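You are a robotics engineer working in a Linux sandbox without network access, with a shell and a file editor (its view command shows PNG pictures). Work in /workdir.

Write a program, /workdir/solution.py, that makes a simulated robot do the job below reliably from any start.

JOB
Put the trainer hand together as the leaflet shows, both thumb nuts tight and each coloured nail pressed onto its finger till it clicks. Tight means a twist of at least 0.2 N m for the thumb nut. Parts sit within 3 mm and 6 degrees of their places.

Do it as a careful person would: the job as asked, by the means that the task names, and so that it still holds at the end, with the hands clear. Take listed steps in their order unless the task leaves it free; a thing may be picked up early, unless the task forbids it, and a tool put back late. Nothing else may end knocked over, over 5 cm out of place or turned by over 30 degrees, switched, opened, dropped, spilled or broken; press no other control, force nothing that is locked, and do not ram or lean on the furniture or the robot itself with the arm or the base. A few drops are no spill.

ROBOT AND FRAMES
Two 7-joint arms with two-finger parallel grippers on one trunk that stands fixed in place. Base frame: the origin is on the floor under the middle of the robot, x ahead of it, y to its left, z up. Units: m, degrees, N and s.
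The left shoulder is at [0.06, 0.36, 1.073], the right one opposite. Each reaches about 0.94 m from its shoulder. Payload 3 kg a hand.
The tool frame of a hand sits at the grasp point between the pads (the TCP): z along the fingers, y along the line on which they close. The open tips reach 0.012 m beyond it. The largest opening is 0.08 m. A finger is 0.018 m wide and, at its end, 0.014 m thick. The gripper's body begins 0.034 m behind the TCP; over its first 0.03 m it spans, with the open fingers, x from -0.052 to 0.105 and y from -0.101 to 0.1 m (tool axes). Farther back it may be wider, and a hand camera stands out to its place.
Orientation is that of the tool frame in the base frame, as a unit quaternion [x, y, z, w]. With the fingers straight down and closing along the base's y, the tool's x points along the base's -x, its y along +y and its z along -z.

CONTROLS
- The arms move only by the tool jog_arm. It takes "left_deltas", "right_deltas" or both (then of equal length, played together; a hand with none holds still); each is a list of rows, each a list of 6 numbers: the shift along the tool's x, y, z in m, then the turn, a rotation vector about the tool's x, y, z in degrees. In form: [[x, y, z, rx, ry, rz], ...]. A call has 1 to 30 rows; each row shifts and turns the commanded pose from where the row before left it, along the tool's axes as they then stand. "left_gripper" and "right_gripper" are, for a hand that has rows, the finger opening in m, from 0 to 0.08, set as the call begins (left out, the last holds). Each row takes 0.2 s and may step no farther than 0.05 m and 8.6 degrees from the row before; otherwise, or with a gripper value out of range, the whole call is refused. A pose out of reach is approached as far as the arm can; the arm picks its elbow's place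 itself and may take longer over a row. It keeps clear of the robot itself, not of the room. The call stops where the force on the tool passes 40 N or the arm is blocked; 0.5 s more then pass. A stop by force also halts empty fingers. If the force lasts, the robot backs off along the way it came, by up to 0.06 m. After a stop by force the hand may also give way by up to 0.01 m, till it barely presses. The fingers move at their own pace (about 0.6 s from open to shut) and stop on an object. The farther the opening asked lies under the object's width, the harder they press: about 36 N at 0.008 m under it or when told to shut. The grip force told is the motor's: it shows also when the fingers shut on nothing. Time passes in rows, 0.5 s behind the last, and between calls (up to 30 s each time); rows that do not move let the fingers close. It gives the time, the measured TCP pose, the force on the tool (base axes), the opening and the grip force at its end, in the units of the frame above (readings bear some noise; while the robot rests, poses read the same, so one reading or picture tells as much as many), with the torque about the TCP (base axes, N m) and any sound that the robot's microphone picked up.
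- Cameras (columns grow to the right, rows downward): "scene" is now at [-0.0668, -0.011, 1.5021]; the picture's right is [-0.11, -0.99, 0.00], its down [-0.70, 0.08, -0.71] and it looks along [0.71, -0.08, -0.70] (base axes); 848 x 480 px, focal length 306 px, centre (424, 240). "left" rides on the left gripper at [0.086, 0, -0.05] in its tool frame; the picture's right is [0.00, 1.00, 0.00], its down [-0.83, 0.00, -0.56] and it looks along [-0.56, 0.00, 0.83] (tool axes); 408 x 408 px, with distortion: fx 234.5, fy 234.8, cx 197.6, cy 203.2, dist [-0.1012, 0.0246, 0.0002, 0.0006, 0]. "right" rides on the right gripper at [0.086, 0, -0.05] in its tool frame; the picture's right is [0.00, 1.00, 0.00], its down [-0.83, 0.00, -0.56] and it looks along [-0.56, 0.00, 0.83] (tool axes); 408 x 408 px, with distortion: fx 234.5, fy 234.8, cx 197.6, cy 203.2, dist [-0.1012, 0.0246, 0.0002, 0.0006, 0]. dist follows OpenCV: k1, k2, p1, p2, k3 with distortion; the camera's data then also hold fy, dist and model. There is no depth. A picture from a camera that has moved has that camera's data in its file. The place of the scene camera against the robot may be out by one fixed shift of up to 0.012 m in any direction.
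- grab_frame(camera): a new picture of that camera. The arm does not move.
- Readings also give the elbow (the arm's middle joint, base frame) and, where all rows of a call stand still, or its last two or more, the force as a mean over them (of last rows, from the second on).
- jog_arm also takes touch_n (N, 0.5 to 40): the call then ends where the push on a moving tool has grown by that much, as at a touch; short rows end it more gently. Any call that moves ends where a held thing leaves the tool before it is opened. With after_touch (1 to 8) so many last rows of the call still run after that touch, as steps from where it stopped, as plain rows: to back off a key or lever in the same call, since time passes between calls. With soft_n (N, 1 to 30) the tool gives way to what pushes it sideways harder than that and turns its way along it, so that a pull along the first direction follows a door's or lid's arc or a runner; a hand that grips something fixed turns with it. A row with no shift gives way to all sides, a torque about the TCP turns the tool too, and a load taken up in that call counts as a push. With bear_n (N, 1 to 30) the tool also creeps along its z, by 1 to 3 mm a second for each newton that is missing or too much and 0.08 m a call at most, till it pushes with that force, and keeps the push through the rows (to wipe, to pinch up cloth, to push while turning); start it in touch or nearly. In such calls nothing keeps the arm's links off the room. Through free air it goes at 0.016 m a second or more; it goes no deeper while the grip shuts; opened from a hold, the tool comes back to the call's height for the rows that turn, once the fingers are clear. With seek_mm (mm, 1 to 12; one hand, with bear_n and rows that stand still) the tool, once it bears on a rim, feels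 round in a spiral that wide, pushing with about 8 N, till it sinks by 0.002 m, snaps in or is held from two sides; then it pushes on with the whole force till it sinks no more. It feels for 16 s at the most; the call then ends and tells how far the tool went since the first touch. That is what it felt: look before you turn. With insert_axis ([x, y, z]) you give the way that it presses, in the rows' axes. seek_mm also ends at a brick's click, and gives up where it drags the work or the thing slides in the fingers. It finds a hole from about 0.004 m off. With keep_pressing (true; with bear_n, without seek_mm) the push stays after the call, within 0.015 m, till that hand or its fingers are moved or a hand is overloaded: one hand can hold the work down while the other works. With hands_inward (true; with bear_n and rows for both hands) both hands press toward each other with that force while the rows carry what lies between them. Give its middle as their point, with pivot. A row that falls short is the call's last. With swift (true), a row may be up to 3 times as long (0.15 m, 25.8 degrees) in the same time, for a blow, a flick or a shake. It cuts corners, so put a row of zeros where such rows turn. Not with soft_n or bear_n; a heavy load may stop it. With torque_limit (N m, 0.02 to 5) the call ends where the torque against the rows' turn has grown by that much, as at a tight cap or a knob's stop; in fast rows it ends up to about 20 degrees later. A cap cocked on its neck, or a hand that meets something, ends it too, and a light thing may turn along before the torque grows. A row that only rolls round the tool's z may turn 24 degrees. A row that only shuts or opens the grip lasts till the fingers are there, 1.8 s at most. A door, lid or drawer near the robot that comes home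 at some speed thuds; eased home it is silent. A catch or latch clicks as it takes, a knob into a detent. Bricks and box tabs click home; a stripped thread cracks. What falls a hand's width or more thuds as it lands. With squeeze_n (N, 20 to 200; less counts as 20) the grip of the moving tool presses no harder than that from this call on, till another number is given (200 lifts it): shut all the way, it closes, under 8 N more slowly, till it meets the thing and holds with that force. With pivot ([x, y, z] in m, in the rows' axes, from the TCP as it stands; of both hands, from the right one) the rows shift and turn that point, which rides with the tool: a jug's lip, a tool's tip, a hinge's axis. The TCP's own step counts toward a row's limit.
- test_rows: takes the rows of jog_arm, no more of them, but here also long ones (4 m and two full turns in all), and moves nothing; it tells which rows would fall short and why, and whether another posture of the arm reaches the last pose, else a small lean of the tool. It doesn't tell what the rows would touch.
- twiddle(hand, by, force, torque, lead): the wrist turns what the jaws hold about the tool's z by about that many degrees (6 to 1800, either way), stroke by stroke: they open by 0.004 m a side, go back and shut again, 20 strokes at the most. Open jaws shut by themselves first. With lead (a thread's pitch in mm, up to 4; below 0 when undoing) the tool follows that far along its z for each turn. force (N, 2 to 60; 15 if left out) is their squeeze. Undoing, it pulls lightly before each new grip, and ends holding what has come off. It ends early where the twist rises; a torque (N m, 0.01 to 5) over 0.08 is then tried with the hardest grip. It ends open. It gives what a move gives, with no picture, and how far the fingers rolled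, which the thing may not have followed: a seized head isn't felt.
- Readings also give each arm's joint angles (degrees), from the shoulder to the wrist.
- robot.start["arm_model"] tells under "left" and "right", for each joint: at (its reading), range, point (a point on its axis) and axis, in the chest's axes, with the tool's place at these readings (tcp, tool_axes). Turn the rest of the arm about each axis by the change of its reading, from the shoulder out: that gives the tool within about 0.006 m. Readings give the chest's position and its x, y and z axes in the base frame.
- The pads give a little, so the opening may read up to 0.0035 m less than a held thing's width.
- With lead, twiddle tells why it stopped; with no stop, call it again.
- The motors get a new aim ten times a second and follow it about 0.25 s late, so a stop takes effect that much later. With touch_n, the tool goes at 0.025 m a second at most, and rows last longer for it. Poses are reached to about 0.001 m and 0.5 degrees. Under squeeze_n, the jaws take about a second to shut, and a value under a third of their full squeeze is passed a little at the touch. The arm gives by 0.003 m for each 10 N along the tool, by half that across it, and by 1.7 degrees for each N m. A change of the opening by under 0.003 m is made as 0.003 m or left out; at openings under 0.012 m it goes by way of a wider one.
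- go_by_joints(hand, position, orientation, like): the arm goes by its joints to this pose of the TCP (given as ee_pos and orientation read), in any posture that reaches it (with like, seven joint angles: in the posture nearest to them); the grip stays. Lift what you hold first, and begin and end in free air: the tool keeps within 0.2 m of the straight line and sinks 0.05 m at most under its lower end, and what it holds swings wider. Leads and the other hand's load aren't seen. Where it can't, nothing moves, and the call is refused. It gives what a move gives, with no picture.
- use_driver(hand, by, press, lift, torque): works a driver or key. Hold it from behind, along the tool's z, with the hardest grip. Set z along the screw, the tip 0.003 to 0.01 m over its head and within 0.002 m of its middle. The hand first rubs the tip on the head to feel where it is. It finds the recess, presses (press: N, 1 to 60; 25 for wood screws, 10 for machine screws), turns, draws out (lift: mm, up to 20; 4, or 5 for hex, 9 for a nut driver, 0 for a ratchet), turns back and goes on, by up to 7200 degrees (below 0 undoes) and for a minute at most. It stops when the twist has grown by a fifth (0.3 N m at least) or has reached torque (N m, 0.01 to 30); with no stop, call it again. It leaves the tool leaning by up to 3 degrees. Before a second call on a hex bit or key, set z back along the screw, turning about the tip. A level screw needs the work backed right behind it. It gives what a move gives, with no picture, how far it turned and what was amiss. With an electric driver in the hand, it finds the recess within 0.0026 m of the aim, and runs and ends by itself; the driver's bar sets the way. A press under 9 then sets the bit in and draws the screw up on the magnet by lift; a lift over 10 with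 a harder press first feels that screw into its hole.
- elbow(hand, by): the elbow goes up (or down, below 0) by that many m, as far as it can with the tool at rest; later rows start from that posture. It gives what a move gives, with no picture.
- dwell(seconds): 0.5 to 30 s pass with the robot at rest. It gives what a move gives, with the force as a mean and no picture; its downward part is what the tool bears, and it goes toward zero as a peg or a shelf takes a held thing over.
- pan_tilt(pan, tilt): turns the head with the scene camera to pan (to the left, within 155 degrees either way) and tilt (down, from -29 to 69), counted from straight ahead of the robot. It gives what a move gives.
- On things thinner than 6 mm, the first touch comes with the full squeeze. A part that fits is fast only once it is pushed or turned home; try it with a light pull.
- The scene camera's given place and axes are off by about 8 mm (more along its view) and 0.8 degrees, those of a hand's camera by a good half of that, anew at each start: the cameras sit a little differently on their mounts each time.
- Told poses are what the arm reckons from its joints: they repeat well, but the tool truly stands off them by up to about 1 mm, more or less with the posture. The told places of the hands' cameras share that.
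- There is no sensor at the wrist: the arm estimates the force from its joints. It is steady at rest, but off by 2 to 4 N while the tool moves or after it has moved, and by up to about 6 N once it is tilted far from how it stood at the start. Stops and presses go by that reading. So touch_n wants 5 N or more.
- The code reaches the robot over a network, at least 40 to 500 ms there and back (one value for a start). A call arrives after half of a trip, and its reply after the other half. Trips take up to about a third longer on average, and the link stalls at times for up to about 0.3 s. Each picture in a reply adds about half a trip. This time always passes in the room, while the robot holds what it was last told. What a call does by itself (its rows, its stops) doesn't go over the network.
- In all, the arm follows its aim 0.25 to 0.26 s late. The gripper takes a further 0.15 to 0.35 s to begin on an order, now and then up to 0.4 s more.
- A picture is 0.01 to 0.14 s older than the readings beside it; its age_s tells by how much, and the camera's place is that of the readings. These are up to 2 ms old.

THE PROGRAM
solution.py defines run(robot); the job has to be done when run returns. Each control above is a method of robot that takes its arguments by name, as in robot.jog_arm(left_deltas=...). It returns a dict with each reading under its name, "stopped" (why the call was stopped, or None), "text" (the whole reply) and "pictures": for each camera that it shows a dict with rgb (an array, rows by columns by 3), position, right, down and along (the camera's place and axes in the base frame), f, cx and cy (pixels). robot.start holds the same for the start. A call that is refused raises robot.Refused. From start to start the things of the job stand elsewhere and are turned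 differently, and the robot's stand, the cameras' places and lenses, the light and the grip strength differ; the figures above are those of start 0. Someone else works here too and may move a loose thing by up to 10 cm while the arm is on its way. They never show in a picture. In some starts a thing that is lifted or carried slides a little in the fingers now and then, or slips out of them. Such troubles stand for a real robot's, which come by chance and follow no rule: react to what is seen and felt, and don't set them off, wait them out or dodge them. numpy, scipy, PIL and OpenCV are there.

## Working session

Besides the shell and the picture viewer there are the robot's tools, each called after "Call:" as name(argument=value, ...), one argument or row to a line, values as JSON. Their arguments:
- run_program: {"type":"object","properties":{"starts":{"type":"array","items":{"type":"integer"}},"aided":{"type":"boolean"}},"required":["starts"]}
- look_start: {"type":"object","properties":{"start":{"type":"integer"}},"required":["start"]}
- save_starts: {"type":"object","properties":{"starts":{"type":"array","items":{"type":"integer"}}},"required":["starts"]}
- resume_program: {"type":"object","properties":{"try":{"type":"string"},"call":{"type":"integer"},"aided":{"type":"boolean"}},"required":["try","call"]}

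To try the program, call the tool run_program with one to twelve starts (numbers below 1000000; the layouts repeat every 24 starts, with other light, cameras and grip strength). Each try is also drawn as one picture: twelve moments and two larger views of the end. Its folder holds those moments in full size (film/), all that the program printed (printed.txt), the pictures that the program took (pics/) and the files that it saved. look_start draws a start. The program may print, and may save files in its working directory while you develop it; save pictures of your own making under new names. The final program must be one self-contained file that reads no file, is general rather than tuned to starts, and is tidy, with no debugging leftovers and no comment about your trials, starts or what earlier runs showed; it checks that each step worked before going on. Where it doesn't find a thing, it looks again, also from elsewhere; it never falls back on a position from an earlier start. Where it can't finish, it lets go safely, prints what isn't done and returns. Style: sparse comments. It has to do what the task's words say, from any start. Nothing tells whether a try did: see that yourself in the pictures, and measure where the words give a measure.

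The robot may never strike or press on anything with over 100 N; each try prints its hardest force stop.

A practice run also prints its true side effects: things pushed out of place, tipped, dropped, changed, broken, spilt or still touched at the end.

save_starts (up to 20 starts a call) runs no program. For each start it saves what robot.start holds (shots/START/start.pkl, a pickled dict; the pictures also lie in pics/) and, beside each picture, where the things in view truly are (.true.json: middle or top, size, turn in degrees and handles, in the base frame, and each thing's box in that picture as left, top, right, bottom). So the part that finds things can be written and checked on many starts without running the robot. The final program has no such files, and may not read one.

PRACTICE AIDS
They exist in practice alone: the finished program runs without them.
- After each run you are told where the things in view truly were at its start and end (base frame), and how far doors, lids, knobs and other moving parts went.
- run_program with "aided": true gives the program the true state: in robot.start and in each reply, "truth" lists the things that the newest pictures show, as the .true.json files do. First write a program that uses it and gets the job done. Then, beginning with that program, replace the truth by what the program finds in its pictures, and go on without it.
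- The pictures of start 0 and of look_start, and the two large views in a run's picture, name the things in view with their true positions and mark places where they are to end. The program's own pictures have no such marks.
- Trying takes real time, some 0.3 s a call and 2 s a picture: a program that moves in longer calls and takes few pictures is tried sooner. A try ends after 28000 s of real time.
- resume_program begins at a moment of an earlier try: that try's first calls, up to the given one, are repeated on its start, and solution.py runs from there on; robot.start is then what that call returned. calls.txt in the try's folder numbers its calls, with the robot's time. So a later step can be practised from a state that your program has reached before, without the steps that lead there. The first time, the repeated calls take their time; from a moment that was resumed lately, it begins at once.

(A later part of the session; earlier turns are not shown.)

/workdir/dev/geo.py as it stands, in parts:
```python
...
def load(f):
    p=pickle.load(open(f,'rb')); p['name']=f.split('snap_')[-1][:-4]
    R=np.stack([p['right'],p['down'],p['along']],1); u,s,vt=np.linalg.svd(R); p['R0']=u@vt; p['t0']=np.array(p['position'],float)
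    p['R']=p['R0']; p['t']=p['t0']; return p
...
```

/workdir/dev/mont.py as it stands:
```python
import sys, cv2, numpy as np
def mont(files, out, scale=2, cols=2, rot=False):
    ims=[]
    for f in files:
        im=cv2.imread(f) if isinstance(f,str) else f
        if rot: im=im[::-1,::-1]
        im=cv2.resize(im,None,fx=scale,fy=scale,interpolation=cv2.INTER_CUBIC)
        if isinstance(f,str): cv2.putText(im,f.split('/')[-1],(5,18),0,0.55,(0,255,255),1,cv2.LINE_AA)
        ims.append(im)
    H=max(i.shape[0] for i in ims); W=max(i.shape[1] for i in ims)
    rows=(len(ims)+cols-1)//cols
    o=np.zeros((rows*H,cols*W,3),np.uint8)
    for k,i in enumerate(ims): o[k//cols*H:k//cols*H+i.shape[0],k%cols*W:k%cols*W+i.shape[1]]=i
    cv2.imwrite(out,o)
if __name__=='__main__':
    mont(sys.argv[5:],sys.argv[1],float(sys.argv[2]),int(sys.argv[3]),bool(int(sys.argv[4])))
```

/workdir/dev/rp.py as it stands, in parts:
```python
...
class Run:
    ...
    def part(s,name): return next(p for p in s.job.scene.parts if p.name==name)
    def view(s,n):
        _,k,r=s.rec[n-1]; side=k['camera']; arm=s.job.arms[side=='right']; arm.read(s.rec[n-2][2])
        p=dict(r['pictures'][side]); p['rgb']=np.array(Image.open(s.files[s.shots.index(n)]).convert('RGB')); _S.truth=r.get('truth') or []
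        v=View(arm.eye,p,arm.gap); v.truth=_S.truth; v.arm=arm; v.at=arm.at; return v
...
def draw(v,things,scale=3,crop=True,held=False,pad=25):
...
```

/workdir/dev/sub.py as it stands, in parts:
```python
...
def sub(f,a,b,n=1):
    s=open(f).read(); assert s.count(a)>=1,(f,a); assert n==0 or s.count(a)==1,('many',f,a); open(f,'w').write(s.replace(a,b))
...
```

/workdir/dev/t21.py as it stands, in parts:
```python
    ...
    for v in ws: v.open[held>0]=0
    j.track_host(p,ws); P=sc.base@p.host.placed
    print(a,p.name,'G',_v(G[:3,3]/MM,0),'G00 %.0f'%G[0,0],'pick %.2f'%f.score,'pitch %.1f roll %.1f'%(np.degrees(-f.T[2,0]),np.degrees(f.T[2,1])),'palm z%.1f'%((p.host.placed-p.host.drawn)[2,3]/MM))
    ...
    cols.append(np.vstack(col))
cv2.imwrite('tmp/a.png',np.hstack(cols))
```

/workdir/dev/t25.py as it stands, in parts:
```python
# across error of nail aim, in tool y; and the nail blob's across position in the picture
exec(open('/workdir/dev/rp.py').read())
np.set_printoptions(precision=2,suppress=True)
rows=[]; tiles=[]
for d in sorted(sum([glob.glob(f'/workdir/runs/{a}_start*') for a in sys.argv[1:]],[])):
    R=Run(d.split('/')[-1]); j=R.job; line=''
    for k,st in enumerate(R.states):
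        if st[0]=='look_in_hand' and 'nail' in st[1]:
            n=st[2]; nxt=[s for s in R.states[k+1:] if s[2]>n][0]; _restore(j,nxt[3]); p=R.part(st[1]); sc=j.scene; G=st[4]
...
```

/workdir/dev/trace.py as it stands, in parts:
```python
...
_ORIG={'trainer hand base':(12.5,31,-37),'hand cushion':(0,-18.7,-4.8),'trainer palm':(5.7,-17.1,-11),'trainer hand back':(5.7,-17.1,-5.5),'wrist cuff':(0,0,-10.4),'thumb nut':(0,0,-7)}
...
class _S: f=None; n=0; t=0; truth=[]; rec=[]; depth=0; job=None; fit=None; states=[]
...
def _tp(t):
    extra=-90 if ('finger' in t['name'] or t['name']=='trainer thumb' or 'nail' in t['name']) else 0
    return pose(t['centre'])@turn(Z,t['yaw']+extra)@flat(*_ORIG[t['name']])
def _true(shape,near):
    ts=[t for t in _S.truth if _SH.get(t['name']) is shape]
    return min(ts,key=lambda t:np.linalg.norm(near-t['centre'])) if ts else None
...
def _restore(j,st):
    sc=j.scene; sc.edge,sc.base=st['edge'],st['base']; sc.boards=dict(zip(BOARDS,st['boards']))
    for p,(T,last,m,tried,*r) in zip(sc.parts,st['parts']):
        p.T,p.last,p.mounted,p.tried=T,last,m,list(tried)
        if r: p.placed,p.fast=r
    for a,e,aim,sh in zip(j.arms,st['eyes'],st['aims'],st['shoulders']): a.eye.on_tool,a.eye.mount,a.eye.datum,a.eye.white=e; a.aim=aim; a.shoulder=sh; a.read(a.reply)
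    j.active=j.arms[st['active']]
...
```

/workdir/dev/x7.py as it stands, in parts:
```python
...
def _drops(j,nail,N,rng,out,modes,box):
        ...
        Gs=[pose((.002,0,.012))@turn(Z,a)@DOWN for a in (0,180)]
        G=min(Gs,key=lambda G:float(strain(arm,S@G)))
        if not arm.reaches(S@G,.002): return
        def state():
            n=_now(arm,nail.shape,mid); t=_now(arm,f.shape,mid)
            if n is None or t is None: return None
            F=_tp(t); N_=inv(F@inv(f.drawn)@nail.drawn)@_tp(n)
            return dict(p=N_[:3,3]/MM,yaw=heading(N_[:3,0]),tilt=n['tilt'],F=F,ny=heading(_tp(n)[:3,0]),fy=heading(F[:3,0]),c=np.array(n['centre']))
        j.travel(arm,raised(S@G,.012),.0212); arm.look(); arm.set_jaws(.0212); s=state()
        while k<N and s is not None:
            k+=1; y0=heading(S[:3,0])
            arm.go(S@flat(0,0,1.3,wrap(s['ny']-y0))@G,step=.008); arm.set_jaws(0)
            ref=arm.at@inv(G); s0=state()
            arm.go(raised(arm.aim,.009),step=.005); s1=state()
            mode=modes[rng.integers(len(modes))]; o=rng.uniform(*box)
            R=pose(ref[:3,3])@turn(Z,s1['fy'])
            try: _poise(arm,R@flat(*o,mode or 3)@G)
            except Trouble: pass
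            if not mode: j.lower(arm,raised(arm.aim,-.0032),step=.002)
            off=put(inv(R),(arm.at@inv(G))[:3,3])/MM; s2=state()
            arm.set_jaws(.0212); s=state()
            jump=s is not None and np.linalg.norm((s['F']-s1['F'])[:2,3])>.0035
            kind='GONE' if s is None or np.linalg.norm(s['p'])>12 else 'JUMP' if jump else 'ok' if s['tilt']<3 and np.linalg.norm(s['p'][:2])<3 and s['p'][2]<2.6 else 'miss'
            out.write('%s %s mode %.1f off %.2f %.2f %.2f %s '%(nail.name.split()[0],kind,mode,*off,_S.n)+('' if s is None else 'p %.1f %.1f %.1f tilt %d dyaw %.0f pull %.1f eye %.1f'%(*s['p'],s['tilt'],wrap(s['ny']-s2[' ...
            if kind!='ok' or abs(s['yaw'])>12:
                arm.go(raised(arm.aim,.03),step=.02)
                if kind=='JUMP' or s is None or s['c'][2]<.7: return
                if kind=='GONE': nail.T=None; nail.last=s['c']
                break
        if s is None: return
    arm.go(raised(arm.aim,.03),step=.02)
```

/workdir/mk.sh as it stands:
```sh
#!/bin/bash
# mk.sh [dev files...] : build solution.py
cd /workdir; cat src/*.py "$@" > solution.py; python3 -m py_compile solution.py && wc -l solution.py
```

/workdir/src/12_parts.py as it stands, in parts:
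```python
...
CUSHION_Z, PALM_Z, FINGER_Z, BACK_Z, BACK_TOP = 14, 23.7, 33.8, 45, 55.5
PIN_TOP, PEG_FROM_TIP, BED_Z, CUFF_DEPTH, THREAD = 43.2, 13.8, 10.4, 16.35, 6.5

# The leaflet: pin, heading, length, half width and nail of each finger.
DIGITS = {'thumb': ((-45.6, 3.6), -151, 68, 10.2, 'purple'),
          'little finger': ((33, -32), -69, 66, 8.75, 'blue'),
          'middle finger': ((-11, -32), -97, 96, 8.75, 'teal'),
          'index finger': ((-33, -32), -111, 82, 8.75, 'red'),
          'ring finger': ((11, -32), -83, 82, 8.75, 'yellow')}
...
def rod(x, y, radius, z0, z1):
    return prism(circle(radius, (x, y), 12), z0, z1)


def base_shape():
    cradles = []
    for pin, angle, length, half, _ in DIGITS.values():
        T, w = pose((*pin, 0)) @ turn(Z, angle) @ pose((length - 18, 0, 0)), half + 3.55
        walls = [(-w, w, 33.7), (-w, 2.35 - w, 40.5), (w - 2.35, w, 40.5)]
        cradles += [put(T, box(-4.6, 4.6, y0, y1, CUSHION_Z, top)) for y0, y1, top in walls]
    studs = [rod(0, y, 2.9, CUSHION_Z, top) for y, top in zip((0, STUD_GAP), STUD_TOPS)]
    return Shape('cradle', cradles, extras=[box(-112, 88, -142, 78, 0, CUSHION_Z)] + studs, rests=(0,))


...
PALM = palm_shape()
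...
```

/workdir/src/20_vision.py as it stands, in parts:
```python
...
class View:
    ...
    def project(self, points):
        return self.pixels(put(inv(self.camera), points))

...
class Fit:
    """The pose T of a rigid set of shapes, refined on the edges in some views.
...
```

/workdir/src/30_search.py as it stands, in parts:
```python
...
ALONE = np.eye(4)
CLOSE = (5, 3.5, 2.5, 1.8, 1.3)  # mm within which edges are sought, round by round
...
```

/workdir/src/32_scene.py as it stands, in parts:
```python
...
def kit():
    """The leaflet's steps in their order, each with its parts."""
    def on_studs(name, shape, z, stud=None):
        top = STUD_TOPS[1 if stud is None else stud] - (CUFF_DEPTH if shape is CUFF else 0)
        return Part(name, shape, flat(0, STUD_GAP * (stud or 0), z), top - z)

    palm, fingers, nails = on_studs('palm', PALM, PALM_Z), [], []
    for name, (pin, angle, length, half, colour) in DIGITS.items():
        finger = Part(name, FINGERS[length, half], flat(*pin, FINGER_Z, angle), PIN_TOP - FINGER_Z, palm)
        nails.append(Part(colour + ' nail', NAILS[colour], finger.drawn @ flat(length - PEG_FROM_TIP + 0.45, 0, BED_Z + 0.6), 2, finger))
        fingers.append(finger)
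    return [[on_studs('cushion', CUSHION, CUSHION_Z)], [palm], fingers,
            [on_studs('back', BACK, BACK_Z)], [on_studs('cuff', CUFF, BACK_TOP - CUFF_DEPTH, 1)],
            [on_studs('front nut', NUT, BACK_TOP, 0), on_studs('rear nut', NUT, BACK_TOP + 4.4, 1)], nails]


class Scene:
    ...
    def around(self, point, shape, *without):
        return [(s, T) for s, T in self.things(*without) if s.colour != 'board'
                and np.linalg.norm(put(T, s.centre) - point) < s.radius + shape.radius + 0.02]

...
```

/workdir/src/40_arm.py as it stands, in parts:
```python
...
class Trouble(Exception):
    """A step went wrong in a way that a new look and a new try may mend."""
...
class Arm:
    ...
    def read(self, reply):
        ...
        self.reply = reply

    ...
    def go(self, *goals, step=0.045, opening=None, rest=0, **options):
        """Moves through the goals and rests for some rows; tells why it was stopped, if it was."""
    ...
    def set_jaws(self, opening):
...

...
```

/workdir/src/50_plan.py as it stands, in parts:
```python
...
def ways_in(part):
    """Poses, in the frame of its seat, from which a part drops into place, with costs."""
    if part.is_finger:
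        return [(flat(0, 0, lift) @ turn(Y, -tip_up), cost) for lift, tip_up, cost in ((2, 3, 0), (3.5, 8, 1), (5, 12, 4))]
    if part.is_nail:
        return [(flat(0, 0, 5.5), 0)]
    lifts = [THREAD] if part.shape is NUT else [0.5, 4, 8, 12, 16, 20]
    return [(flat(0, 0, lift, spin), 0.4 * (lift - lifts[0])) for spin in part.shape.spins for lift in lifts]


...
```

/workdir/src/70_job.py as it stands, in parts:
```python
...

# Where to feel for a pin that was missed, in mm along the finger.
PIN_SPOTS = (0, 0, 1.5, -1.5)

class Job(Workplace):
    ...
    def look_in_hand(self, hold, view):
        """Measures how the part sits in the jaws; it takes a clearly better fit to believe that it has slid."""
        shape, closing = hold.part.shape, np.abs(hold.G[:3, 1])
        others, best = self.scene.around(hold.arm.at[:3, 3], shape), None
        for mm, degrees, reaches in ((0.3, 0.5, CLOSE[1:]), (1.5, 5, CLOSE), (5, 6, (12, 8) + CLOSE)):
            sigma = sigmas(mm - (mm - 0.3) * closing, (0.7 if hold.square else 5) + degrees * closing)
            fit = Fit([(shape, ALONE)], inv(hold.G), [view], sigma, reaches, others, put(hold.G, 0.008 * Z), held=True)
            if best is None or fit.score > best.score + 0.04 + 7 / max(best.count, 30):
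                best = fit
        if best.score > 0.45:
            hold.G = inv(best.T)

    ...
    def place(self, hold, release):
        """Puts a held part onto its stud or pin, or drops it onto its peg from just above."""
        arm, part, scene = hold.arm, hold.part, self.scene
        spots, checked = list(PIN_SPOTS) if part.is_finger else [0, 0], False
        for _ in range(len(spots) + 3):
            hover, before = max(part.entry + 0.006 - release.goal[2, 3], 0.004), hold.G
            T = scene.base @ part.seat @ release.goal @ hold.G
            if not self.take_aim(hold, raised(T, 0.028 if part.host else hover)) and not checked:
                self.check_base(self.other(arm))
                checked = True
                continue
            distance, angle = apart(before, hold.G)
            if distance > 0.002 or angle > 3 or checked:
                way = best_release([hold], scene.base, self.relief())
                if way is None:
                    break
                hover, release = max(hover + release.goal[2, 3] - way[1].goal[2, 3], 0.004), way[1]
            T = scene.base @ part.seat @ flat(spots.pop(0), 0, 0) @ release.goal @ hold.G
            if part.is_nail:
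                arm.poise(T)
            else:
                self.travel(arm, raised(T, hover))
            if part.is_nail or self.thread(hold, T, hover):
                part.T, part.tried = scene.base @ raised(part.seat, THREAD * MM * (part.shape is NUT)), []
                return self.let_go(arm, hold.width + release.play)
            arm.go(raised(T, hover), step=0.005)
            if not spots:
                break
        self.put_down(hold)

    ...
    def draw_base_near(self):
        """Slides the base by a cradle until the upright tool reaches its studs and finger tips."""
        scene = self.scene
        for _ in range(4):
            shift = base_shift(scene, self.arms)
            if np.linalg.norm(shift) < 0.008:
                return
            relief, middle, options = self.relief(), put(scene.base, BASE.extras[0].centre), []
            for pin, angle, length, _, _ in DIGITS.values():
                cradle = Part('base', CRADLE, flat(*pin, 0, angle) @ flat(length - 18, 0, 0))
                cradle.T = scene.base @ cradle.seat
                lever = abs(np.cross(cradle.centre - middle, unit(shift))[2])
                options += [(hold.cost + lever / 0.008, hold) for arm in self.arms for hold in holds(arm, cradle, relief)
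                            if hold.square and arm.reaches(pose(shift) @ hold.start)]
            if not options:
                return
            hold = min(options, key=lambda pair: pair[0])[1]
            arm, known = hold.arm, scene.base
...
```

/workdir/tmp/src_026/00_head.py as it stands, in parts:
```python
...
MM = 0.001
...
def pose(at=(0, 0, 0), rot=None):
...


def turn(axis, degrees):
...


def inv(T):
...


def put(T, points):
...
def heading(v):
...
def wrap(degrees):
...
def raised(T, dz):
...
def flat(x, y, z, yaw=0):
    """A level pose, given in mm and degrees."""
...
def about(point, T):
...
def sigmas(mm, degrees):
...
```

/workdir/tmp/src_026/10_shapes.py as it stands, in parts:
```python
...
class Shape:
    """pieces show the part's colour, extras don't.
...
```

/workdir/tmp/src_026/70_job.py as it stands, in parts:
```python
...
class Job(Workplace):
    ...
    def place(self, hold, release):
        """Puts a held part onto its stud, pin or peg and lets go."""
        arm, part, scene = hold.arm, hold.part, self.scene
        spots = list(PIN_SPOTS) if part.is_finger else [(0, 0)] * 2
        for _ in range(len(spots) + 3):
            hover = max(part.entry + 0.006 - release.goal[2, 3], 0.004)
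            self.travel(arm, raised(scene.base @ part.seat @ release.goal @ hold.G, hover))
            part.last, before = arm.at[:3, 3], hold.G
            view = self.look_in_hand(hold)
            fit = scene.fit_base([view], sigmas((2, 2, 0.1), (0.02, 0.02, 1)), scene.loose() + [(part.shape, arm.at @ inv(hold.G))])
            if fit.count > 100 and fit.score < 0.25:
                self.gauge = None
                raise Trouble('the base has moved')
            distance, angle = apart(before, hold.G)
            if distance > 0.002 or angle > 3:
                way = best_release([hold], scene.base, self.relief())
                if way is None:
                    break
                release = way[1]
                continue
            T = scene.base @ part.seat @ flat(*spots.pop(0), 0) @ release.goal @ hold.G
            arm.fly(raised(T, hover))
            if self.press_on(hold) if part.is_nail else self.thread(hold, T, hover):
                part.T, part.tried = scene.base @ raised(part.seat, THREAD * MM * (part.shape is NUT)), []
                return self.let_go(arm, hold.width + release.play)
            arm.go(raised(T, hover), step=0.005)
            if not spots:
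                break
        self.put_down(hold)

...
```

```bash
cd /workdir && cat > dev/t26.py <<'E'
# finger in-hand rungs: eye error (relative to host error) per rung
exec(open('/workdir/dev/rp.py').read())
rows=[]
for d in sorted(sum([glob.glob(f'/workdir/runs/{a}_start*') for a in sys.argv[1:]],[])):
    R=Run(d.split('/')[-1]); j=R.job
    for k,st in enumerate(R.states):
        if st[0]=='look_in_hand' and ('finger' in st[1] or st[1]=='thumb') and R.states[k+1][0]=='track_host':
            n=st[2]; nxt=[s for s in R.states[k+1:] if s[2]>n][0]; _restore(j,nxt[3]); p=R.part(st[1]); sc=j.scene; G=st[4]; F=sc.base@p.host.placed
            _restore(j,st[3]); v=R.view(n)
            N=v.at@inv(G); tn=_true(p.shape,put(N,p.shape.centre)); tf=_true(PALM,N[:3,3])
            if tn is None or tf is None: continue
            eye=put(pose(tn['centre'])@turn(Z,tn['yaw']-90)@turn(Y,-tn['tilt']),np.array(_ORIG[tn['name']])*MM)
            pin=(inv(p.host.drawn)@p.drawn)[:3,3]; A=(sc.base@p.drawn)[:3,:3].T
            ef=A@(put(F,pin)-put(_tp(tf),pin))/MM
            shape,closing=p.shape,np.abs(G[:3,1]); others=sc.around(v.at[:3,3],shape); es=[A@(N[:3,3]-eye)/MM]; ss=[]
            for mm,degrees,reaches in ((0.3,0.5,CLOSE[1:]),(1.5,5,CLOSE),(5,6,(12,8)+CLOSE),(.8,1,CLOSE)):
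                f=Fit([(shape,ALONE)],inv(G),[v],sigmas(mm-(mm-.3)*closing,.7+degrees*closing),reaches,others,put(G,.008*Z),held=True)
                es.append(A@((v.at@f.T)[:3,3]-eye)/MM); ss.append(f.score); c=f.count
            first=R.states[k-1][0]=='pick'
            rows.append((d.split('/')[-1],st[1],n,first,G[0,0],c,ef,np.array(es),np.array(ss)))
pickle.dump(rows,open('tmp/t26.pkl','wb'))
E
cat > dev/t26b.py <<'E'
import pickle,numpy as np
np.set_printoptions(precision=2,suppress=True,linewidth=200)
rows=pickle.load(open('tmp/t26.pkl','rb'))
for name,sel in (('eye seen',lambda r:r[4]<0),('tip seen',lambda r:r[4]>0)):
    R=[r for r in rows if sel(r) and r[3]]; print(name,len(R),'host',np.mean([r[6] for r in R],0),np.std([r[6] for r in R],0))
    for k,l in enumerate(('prior','r0','r1','r2','mid')):
        M=np.array([r[6]-r[7][k] for r in R]); print('  ',l,'miss',M.mean(0),M.std(0))
for r in rows:
    M=r[6]-r[7]
    if r[3] and (np.abs(M[1:3,:2]).max()>1.7 or r[8][1]-r[8][0]>.03): print(r[0][4:],r[1][:5],r[2],'%+d'%round(r[4]),r[5],r[8],' '.join('(%.1f,%.1f)'%tuple(m[:2]) for m in M),r[6])
E
python3 dev/t26.py 038 039 && python3 dev/t26b.py
```

```text
eye seen 55 host [ 0.14 -0.52 -0.39] [0.43 0.64 0.28]
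   prior miss [-0.36 -0.22 -0.12] [0.82 0.74 1.12]
   r0 miss [-0.42 -0.35 -0.09] [0.74 0.77 0.99]
   r1 miss [-0.34 -0.35 -0.17] [0.67 0.77 0.98]
   r2 miss [-0.27 -0.35 -0.21] [0.73 0.77 0.98]
   mid miss [-0.36 -0.35 -0.16] [0.68 0.77 0.97]
tip seen 17 host [-0.   -0.57 -0.31] [0.38 0.65 0.26]
   prior miss [-0.12 -0.48 -0.48] [0.84 0.66 0.87]
   r0 miss [-0.01 -0.46 -0.92] [0.84 0.62 0.87]
   r1 miss [ 0.67 -0.47 -2.19] [1.06 0.64 2.73]
   r2 miss [ 1.01 -0.47 -2.27] [1.31 0.68 3.15]
   mid miss [ 0.12 -0.46 -1.05] [0.88 0.63 1.16]
start4 ring  282 +1 34 [0.31 0.39 0.41 0.34] (-0.1,-0.4) (-0.1,-0.4) (0.7,-0.3) (1.2,-0.3) (-0.5,-0.4) [-0.19 -0.87 -0.2 ]
start1 index 207 +1 34 [0.29 0.39 0.57 0.32] (0.5,-1.8) (0.8,-1.8) (1.6,-1.8) (-0.3,-2.1) (0.9,-1.8) [ 0.33 -1.35 -0.01]
start10 middl 175 -1 132 [0.52 0.57 0.69 0.54] (0.6,-0.6) (0.5,-0.7) (0.6,-0.7) (0.8,-0.7) (0.6,-0.7) [ 0.43 -0.64 -0.54]
start10 index 201 +1 43 [0.47 0.48 0.51 0.47] (0.5,-1.1) (0.8,-1.1) (2.2,-1.4) (3.7,-1.1) (0.9,-1.1) [ 0.37 -1.19 -0.53]
start11 thumb 140 +1 85 [0.71 0.77 0.79 0.73] (1.1,-0.4) (1.4,-0.1) (2.2,-0.1) (2.8,-0.0) (1.8,-0.1) [ 0.11 -0.36 -0.14]
start13 littl 154 +1 83 [0.7  0.73 0.75 0.72] (0.8,-0.7) (0.8,-0.6) (1.4,-0.6) (1.8,-0.6) (1.0,-0.6) [ 0.51 -1.58 -0.43]
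start15 index 207 +1 59 [0.72 0.57 0.57 0.75] (0.2,-0.8) (0.5,-0.7) (1.8,-0.7) (2.2,-0.7) (0.8,-0.7) [ 0.24 -0.3  -0.24]
start21 ring  265 -1 150 [0.79 0.79 0.79 0.79] (-1.6,-0.9) (-1.8,-1.2) (-1.9,-1.2) (-1.9,-1.2) (-1.8,-1.2) [-0.84 -0.7  -0.16]
start22 thumb 164 +1 84 [0.74 0.77 0.78 0.75] (1.7,-0.7) (1.4,-0.6) (2.1,-0.6) (2.4,-0.6) (1.7,-0.6) [ 0.48 -1.19  0.33]
start22 middl 215 -1 178 [0.71 0.71 0.71 0.71] (0.6,-1.6) (0.6,-1.9) (0.4,-1.8) (0.4,-1.8) (0.5,-1.9) [ 0.29 -1.18 -0.42]
start22 index 240 -1 194 [0.66 0.69 0.69 0.68] (1.3,-2.4) (0.7,-2.8) (0.2,-2.8) (0.3,-2.8) (0.3,-2.8) [ 0.49 -1.74 -0.8 ]
start22 ring  274 -1 172 [0.7  0.69 0.69 0.7 ] (-1.5,-1.0) (-1.6,-1.1) (-1.8,-1.1) (-1.8,-1.1) (-1.7,-1.1) [-0.79 -0.75 -0.27]
start64 littl 155 -1 122 [0.47 0.69 0.6  0.67] (-1.8,0.4) (-1.4,0.2) (0.2,0.2) (0.4,0.3) (-0.1,0.2) [-0.52  0.22 -0.23]
start64 index 206 +1 33 [0.37 0.46 0.5  0.43] (-0.6,-0.4) (-0.4,-0.4) (0.3,-0.3) (-0.1,-0.3) (-0.5,-0.3) [-0.75 -0.04 -0.22]
start68 ring  252 +1 43 [0.57 0.65 0.71 0.62] (-1.4,0.7) (-1.3,0.7) (1.0,0.7) (1.8,0.7) (-0.6,0.7) [-0.15  0.6  -0.55]
start9 littl 149 -1 121 [0.65 0.72 0.74 0.69] (-3.6,-0.6) (-3.0,-0.7) (-2.0,-0.8) (-1.6,-0.8) (-2.4,-0.7) [-0.11 -0.12  0.07]
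```

```bash
cd /workdir && awk '$1>=130 && $1<=150' runs/039_start9/trace.txt | cut -c1-200; cat > dev/t27.py <<'E'
exec(open('/workdir/dev/rp.py').read())
ims=[]
for name,n in (('039_start9',149),('039_start22',240),('039_start22',274),('039_start1',207)):
    R=Run(name); j=R.job; k=[i for i,s in enumerate(R.states) if s[0]=='look_in_hand' and s[2]==n][0]; st=R.states[k]
    nxt=[s for s in R.states[k+1:] if s[2]>n][0]; _restore(j,nxt[3]); p=R.part(st[1]); sc=j.scene; G=st[4]; F=sc.base@p.host.placed
    v=R.view(n); closing=np.abs(G[:3,1])
    f=Fit([(p.shape,ALONE)],inv(G),[v],sigmas(1.5-1.2*closing,.7+5*closing),CLOSE,sc.around(v.at[:3,3],p.shape),put(G,.008*Z),held=True)
    pins=Shape('skin',[rod(*d[0],2.5,10,19.5) for d in DIGITS.values()])
    for w,extra in ((R.view([s for s in R.shots if s<n][-1]),[]),(v,[(p.shape,v.at@f.T,(0,255,255))])):
        im=draw(w,[(PALM,F),(pins,F,(255,0,0))]+extra,3,False); im=cv2.copyMakeBorder(im,300,300,300,300,0); c=(w.project((sc.base@p.seat)[:3,3])*3).astype(int)+300
        ims.append(im[c[1]-230:c[1]+230,c[0]-200:c[0]+200])
cv2.imwrite('tmp/a.png',np.vstack([np.hstack(ims[::2]),np.hstack(ims[1::2])]))
E
python3 dev/t27.py
```

```text
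 132   228   track_base True score0.69 n734 err(1.2,-0.0,0.0) yaw-0.0 tilt 0/0
 132   228  inspect thumb True score0.70 n308 area980 err(0.7,-0.4,-0.2) yaw0.3 tilt 3/0 seat(1.1,-0.6,2.9,1.4)
 132   228 mount little finger
 136   233  inspect little finger True score0.84 n344 area1093 err(0.7,0.0,-1.7) yaw-0.2 tilt 1/0 at(801,-240,761) gap0.32
 136   233   pick little finger r G(31,0,16) lean1/0 open12 room2.4 c0.8
 140   238    grasp look score0.77 n373 corr(0.3,-0.4,-0.0)
 143   242    grasp gap16.7 F(-2,0,-1)
 144   244   place lift2.0 lean3 play6 c2.3
 149   252     look_in_hand score0.65/0.72/0.74 n121 moved(-0.7,0.2,-1.5)(0.1,-1.2,-0.2) err(-2.4,-1.4,-0.9) yaw-0.5 tilt 4/4
 149   252     track_host True v2 score0.78 n362 d(0.5,0.2,0.1)-0.2 err(0.2,-0.0,0.1) yaw-0.2 tilt 0/0
```

View /workdir/tmp/a.png

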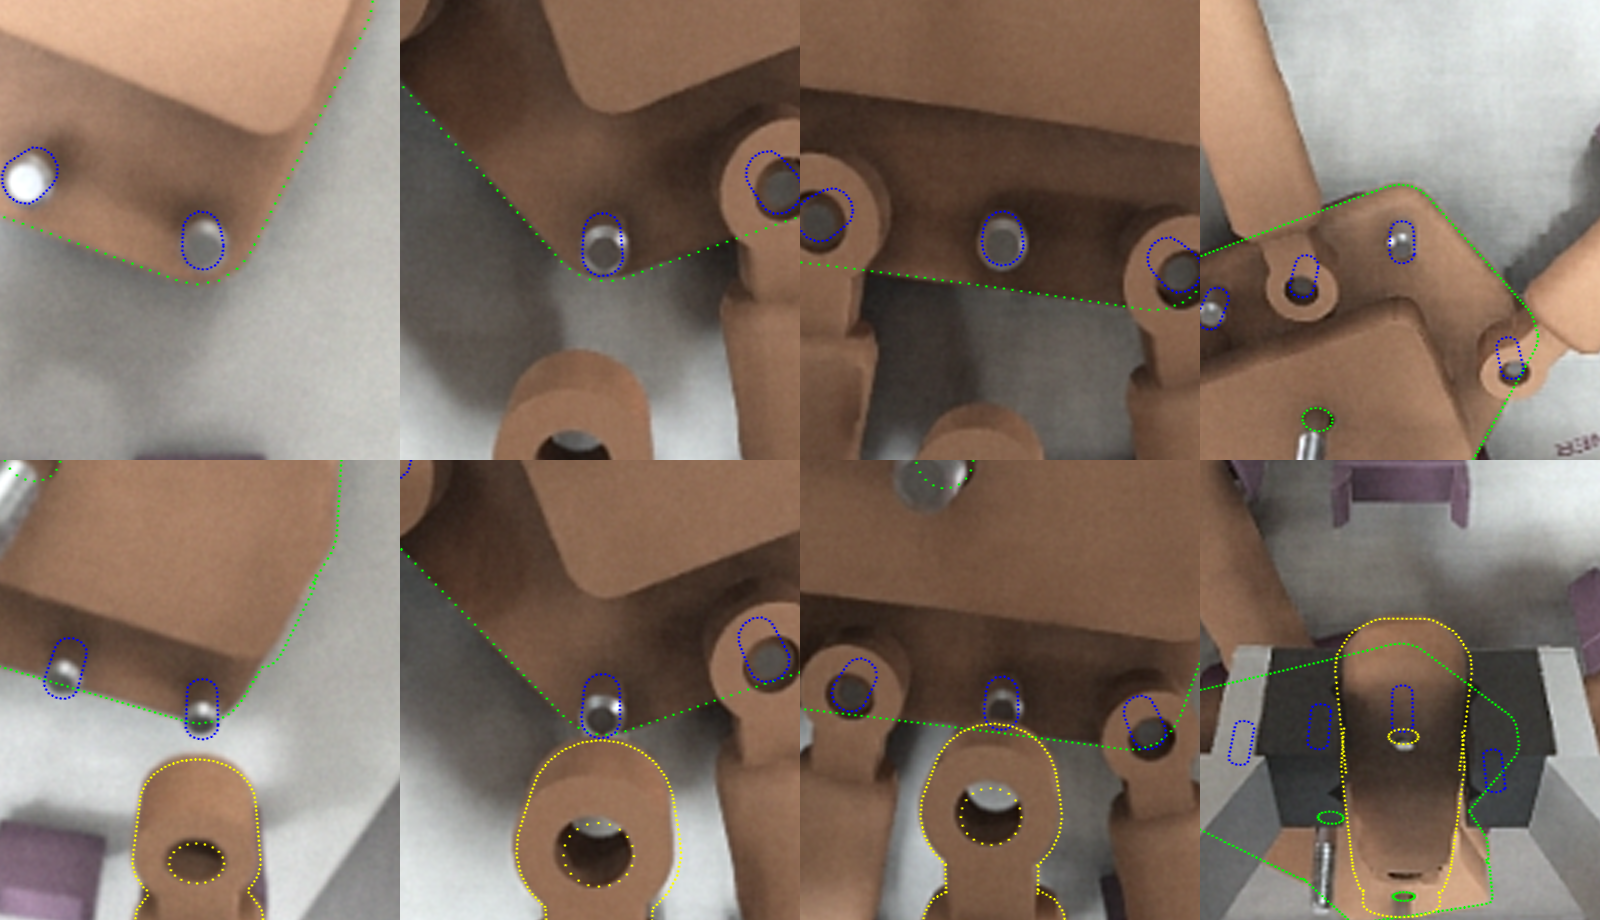

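```bash
cd /workdir && cp -r src tmp/src_039 && cat dev/sub.py && python3 - <<'E'
exec(open('dev/sub.py').read())
import os
f=lambda n:[ 'src/'+x for x in os.listdir('src') if x.startswith(n)][0]
def S(n,a,b):
    s=open(f(n)).read(); assert s.count(a)==1,(a,s.count(a)); open(f(n),'w').write(s.replace(a,b))
S('12',"PIN_TOP, PEG_FROM_TIP, BED_Z, CUFF_DEPTH, THREAD = 43.2, 13.8, 10.4, 16.35, 6.5","PIN_TOP, BED_Z, CUFF_DEPTH, THREAD = 43.2, 10.4, 16.35, 6.5\nCRADLE_FROM_TIP, PEG_FROM_TIP, NAIL_FROM_TIP = 18.4, 13.8, 12.6")
S('12',"((-45.6, 3.6), -151","((-45.9, 3.4), -151")
for x in (33,-11,-33,11): S('12',f"(({x}, -32), ",f"(({x}, -32.4), ")
S('12',"pose((length - 18, 0, 0))","pose((length - CRADLE_FROM_TIP, 0, 0))")
S('70',"flat(length - 18, 0, 0)","flat(length - CRADLE_FROM_TIP, 0, 0)")
S('32',"flat(length - PEG_FROM_TIP + 0.45, 0, BED_Z + 0.6)","flat(length - NAIL_FROM_TIP, 0, BED_Z + 0.6)")
S('50',"[(flat(0, 0, lift) @ turn(Y, -tip_up), cost) for lift, tip_up, cost in ((2, 3, 0), (3.5, 8, 1), (5, 12, 4))]",
 "[(flat(0, 0, lift) @ about(3 * MM * Z, turn(Y, -tip_up)), cost)\n                for lift, tip_up, cost in ((2, 3, 0), (3.5, 8, 1), (5, 12, 4))]")
S('50',"flat(0, 0, 5.5), 0)","flat(0, 0, 6.3), 0)")
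S('70',"# Where to feel for a pin that was missed, in mm along the finger.\nPIN_SPOTS = (0, 0, 1.5, -1.5)","# Where to feel for a pin, in mm along and across the finger.\nPIN_SPOTS = [(0, 0), (1.4, 0), (-1.4, 0), (0, 1.2), (0, -1.2)]")
S('70',"list(PIN_SPOTS) if part.is_finger else [0, 0], False","list(PIN_SPOTS) if part.is_finger else [(0, 0)] * 2, False")
S('70',"flat(spots.pop(0), 0, 0)","flat(*spots.pop(0), 0)")
S('70',"best.score + 0.04 + 7 / max(best.count, 30):","best.score + (0.03 if best.count > 105 else 0.04 + 7 / max(best.count, 30)):")
E
grep -n "def about" -A4 src/00_head.py
python3 - <<'E'
s=open('/workdir/dev/x7.py').read()
s=s.replace("k+=1; y0=heading(S[:3,0])\n","k+=1; y0=heading(S[:3,0]); gx,gz,play=rng.choice([2,4.5]),rng.choice([10.3,12]),rng.choice([3.5,6]); G=pose((gx*MM,0,gz*MM),G[:3,:3])\n")
s=s.replace("arm.go(S@flat(0,0,1.3,wrap(s['ny']-y0))@G,step=.008)","arm.go(S@flat(0,0,1.3,wrap(s['ny']-y0))@G,step=.008,opening=.0225)")
s=s.replace("arm.set_jaws(.0212); s=state()\n            jump","arm.set_jaws(.0152+play*MM); s=state()\n            jump")
s=s.replace("'%s %s mode %.1f off %.2f %.2f %.2f %s '%(nail.name.split()[0],kind,mode,*off,_S.n)","'%s %s mode %.1f,%.1f,%.1f,%.1f off %.2f %.2f %.2f %s '%(nail.name.split()[0],kind,mode,gx,gz,play,*off,_S.n)")
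s=s.replace("arm.go(raised(arm.aim,.009),step=.005)","arm.go(raised(arm.aim,.010),step=.005)")
s+='''
_pressh=Job.press_home; _done=set(); _out=[]
def _ph(j,nail):
    if nail.name in _done: return _pressh(j,nail)
    _done.add(nail.name)
    if not _out: _out.append(open('drops.txt','w'))
    _drops(j,nail,24,np.random.default_rng(_S.n),_out[0],(3.5,4.5,6.0),((-.9,-.9),(1.3,.9)))
    raise Trouble('-')
Job.press_home=_ph
'''
open('/workdir/dev/x8.py','w').write(s)
E
./mk.sh dev/trace.py dev/x8.py
```

```text
import os; os.chdir('/workdir')
def sub(f,a,b,n=1):
    s=open(f).read(); assert s.count(a)>=1,(f,a); assert n==0 or s.count(a)==1,('many',f,a); open(f,'w').write(s.replace(a,b))
def block(f,a,b,new):
    s=open(f).read(); i=s.index(a); j=s.index(b,i+1) if b else len(s); open(f,'w').write(s[:i]+new+s[j:])
80:def about(point, T):
81-    return pose(point) @ T @ pose(-np.asarray(point))
82-
83-
84-def sigmas(mm, degrees):
2237 solution.py
```

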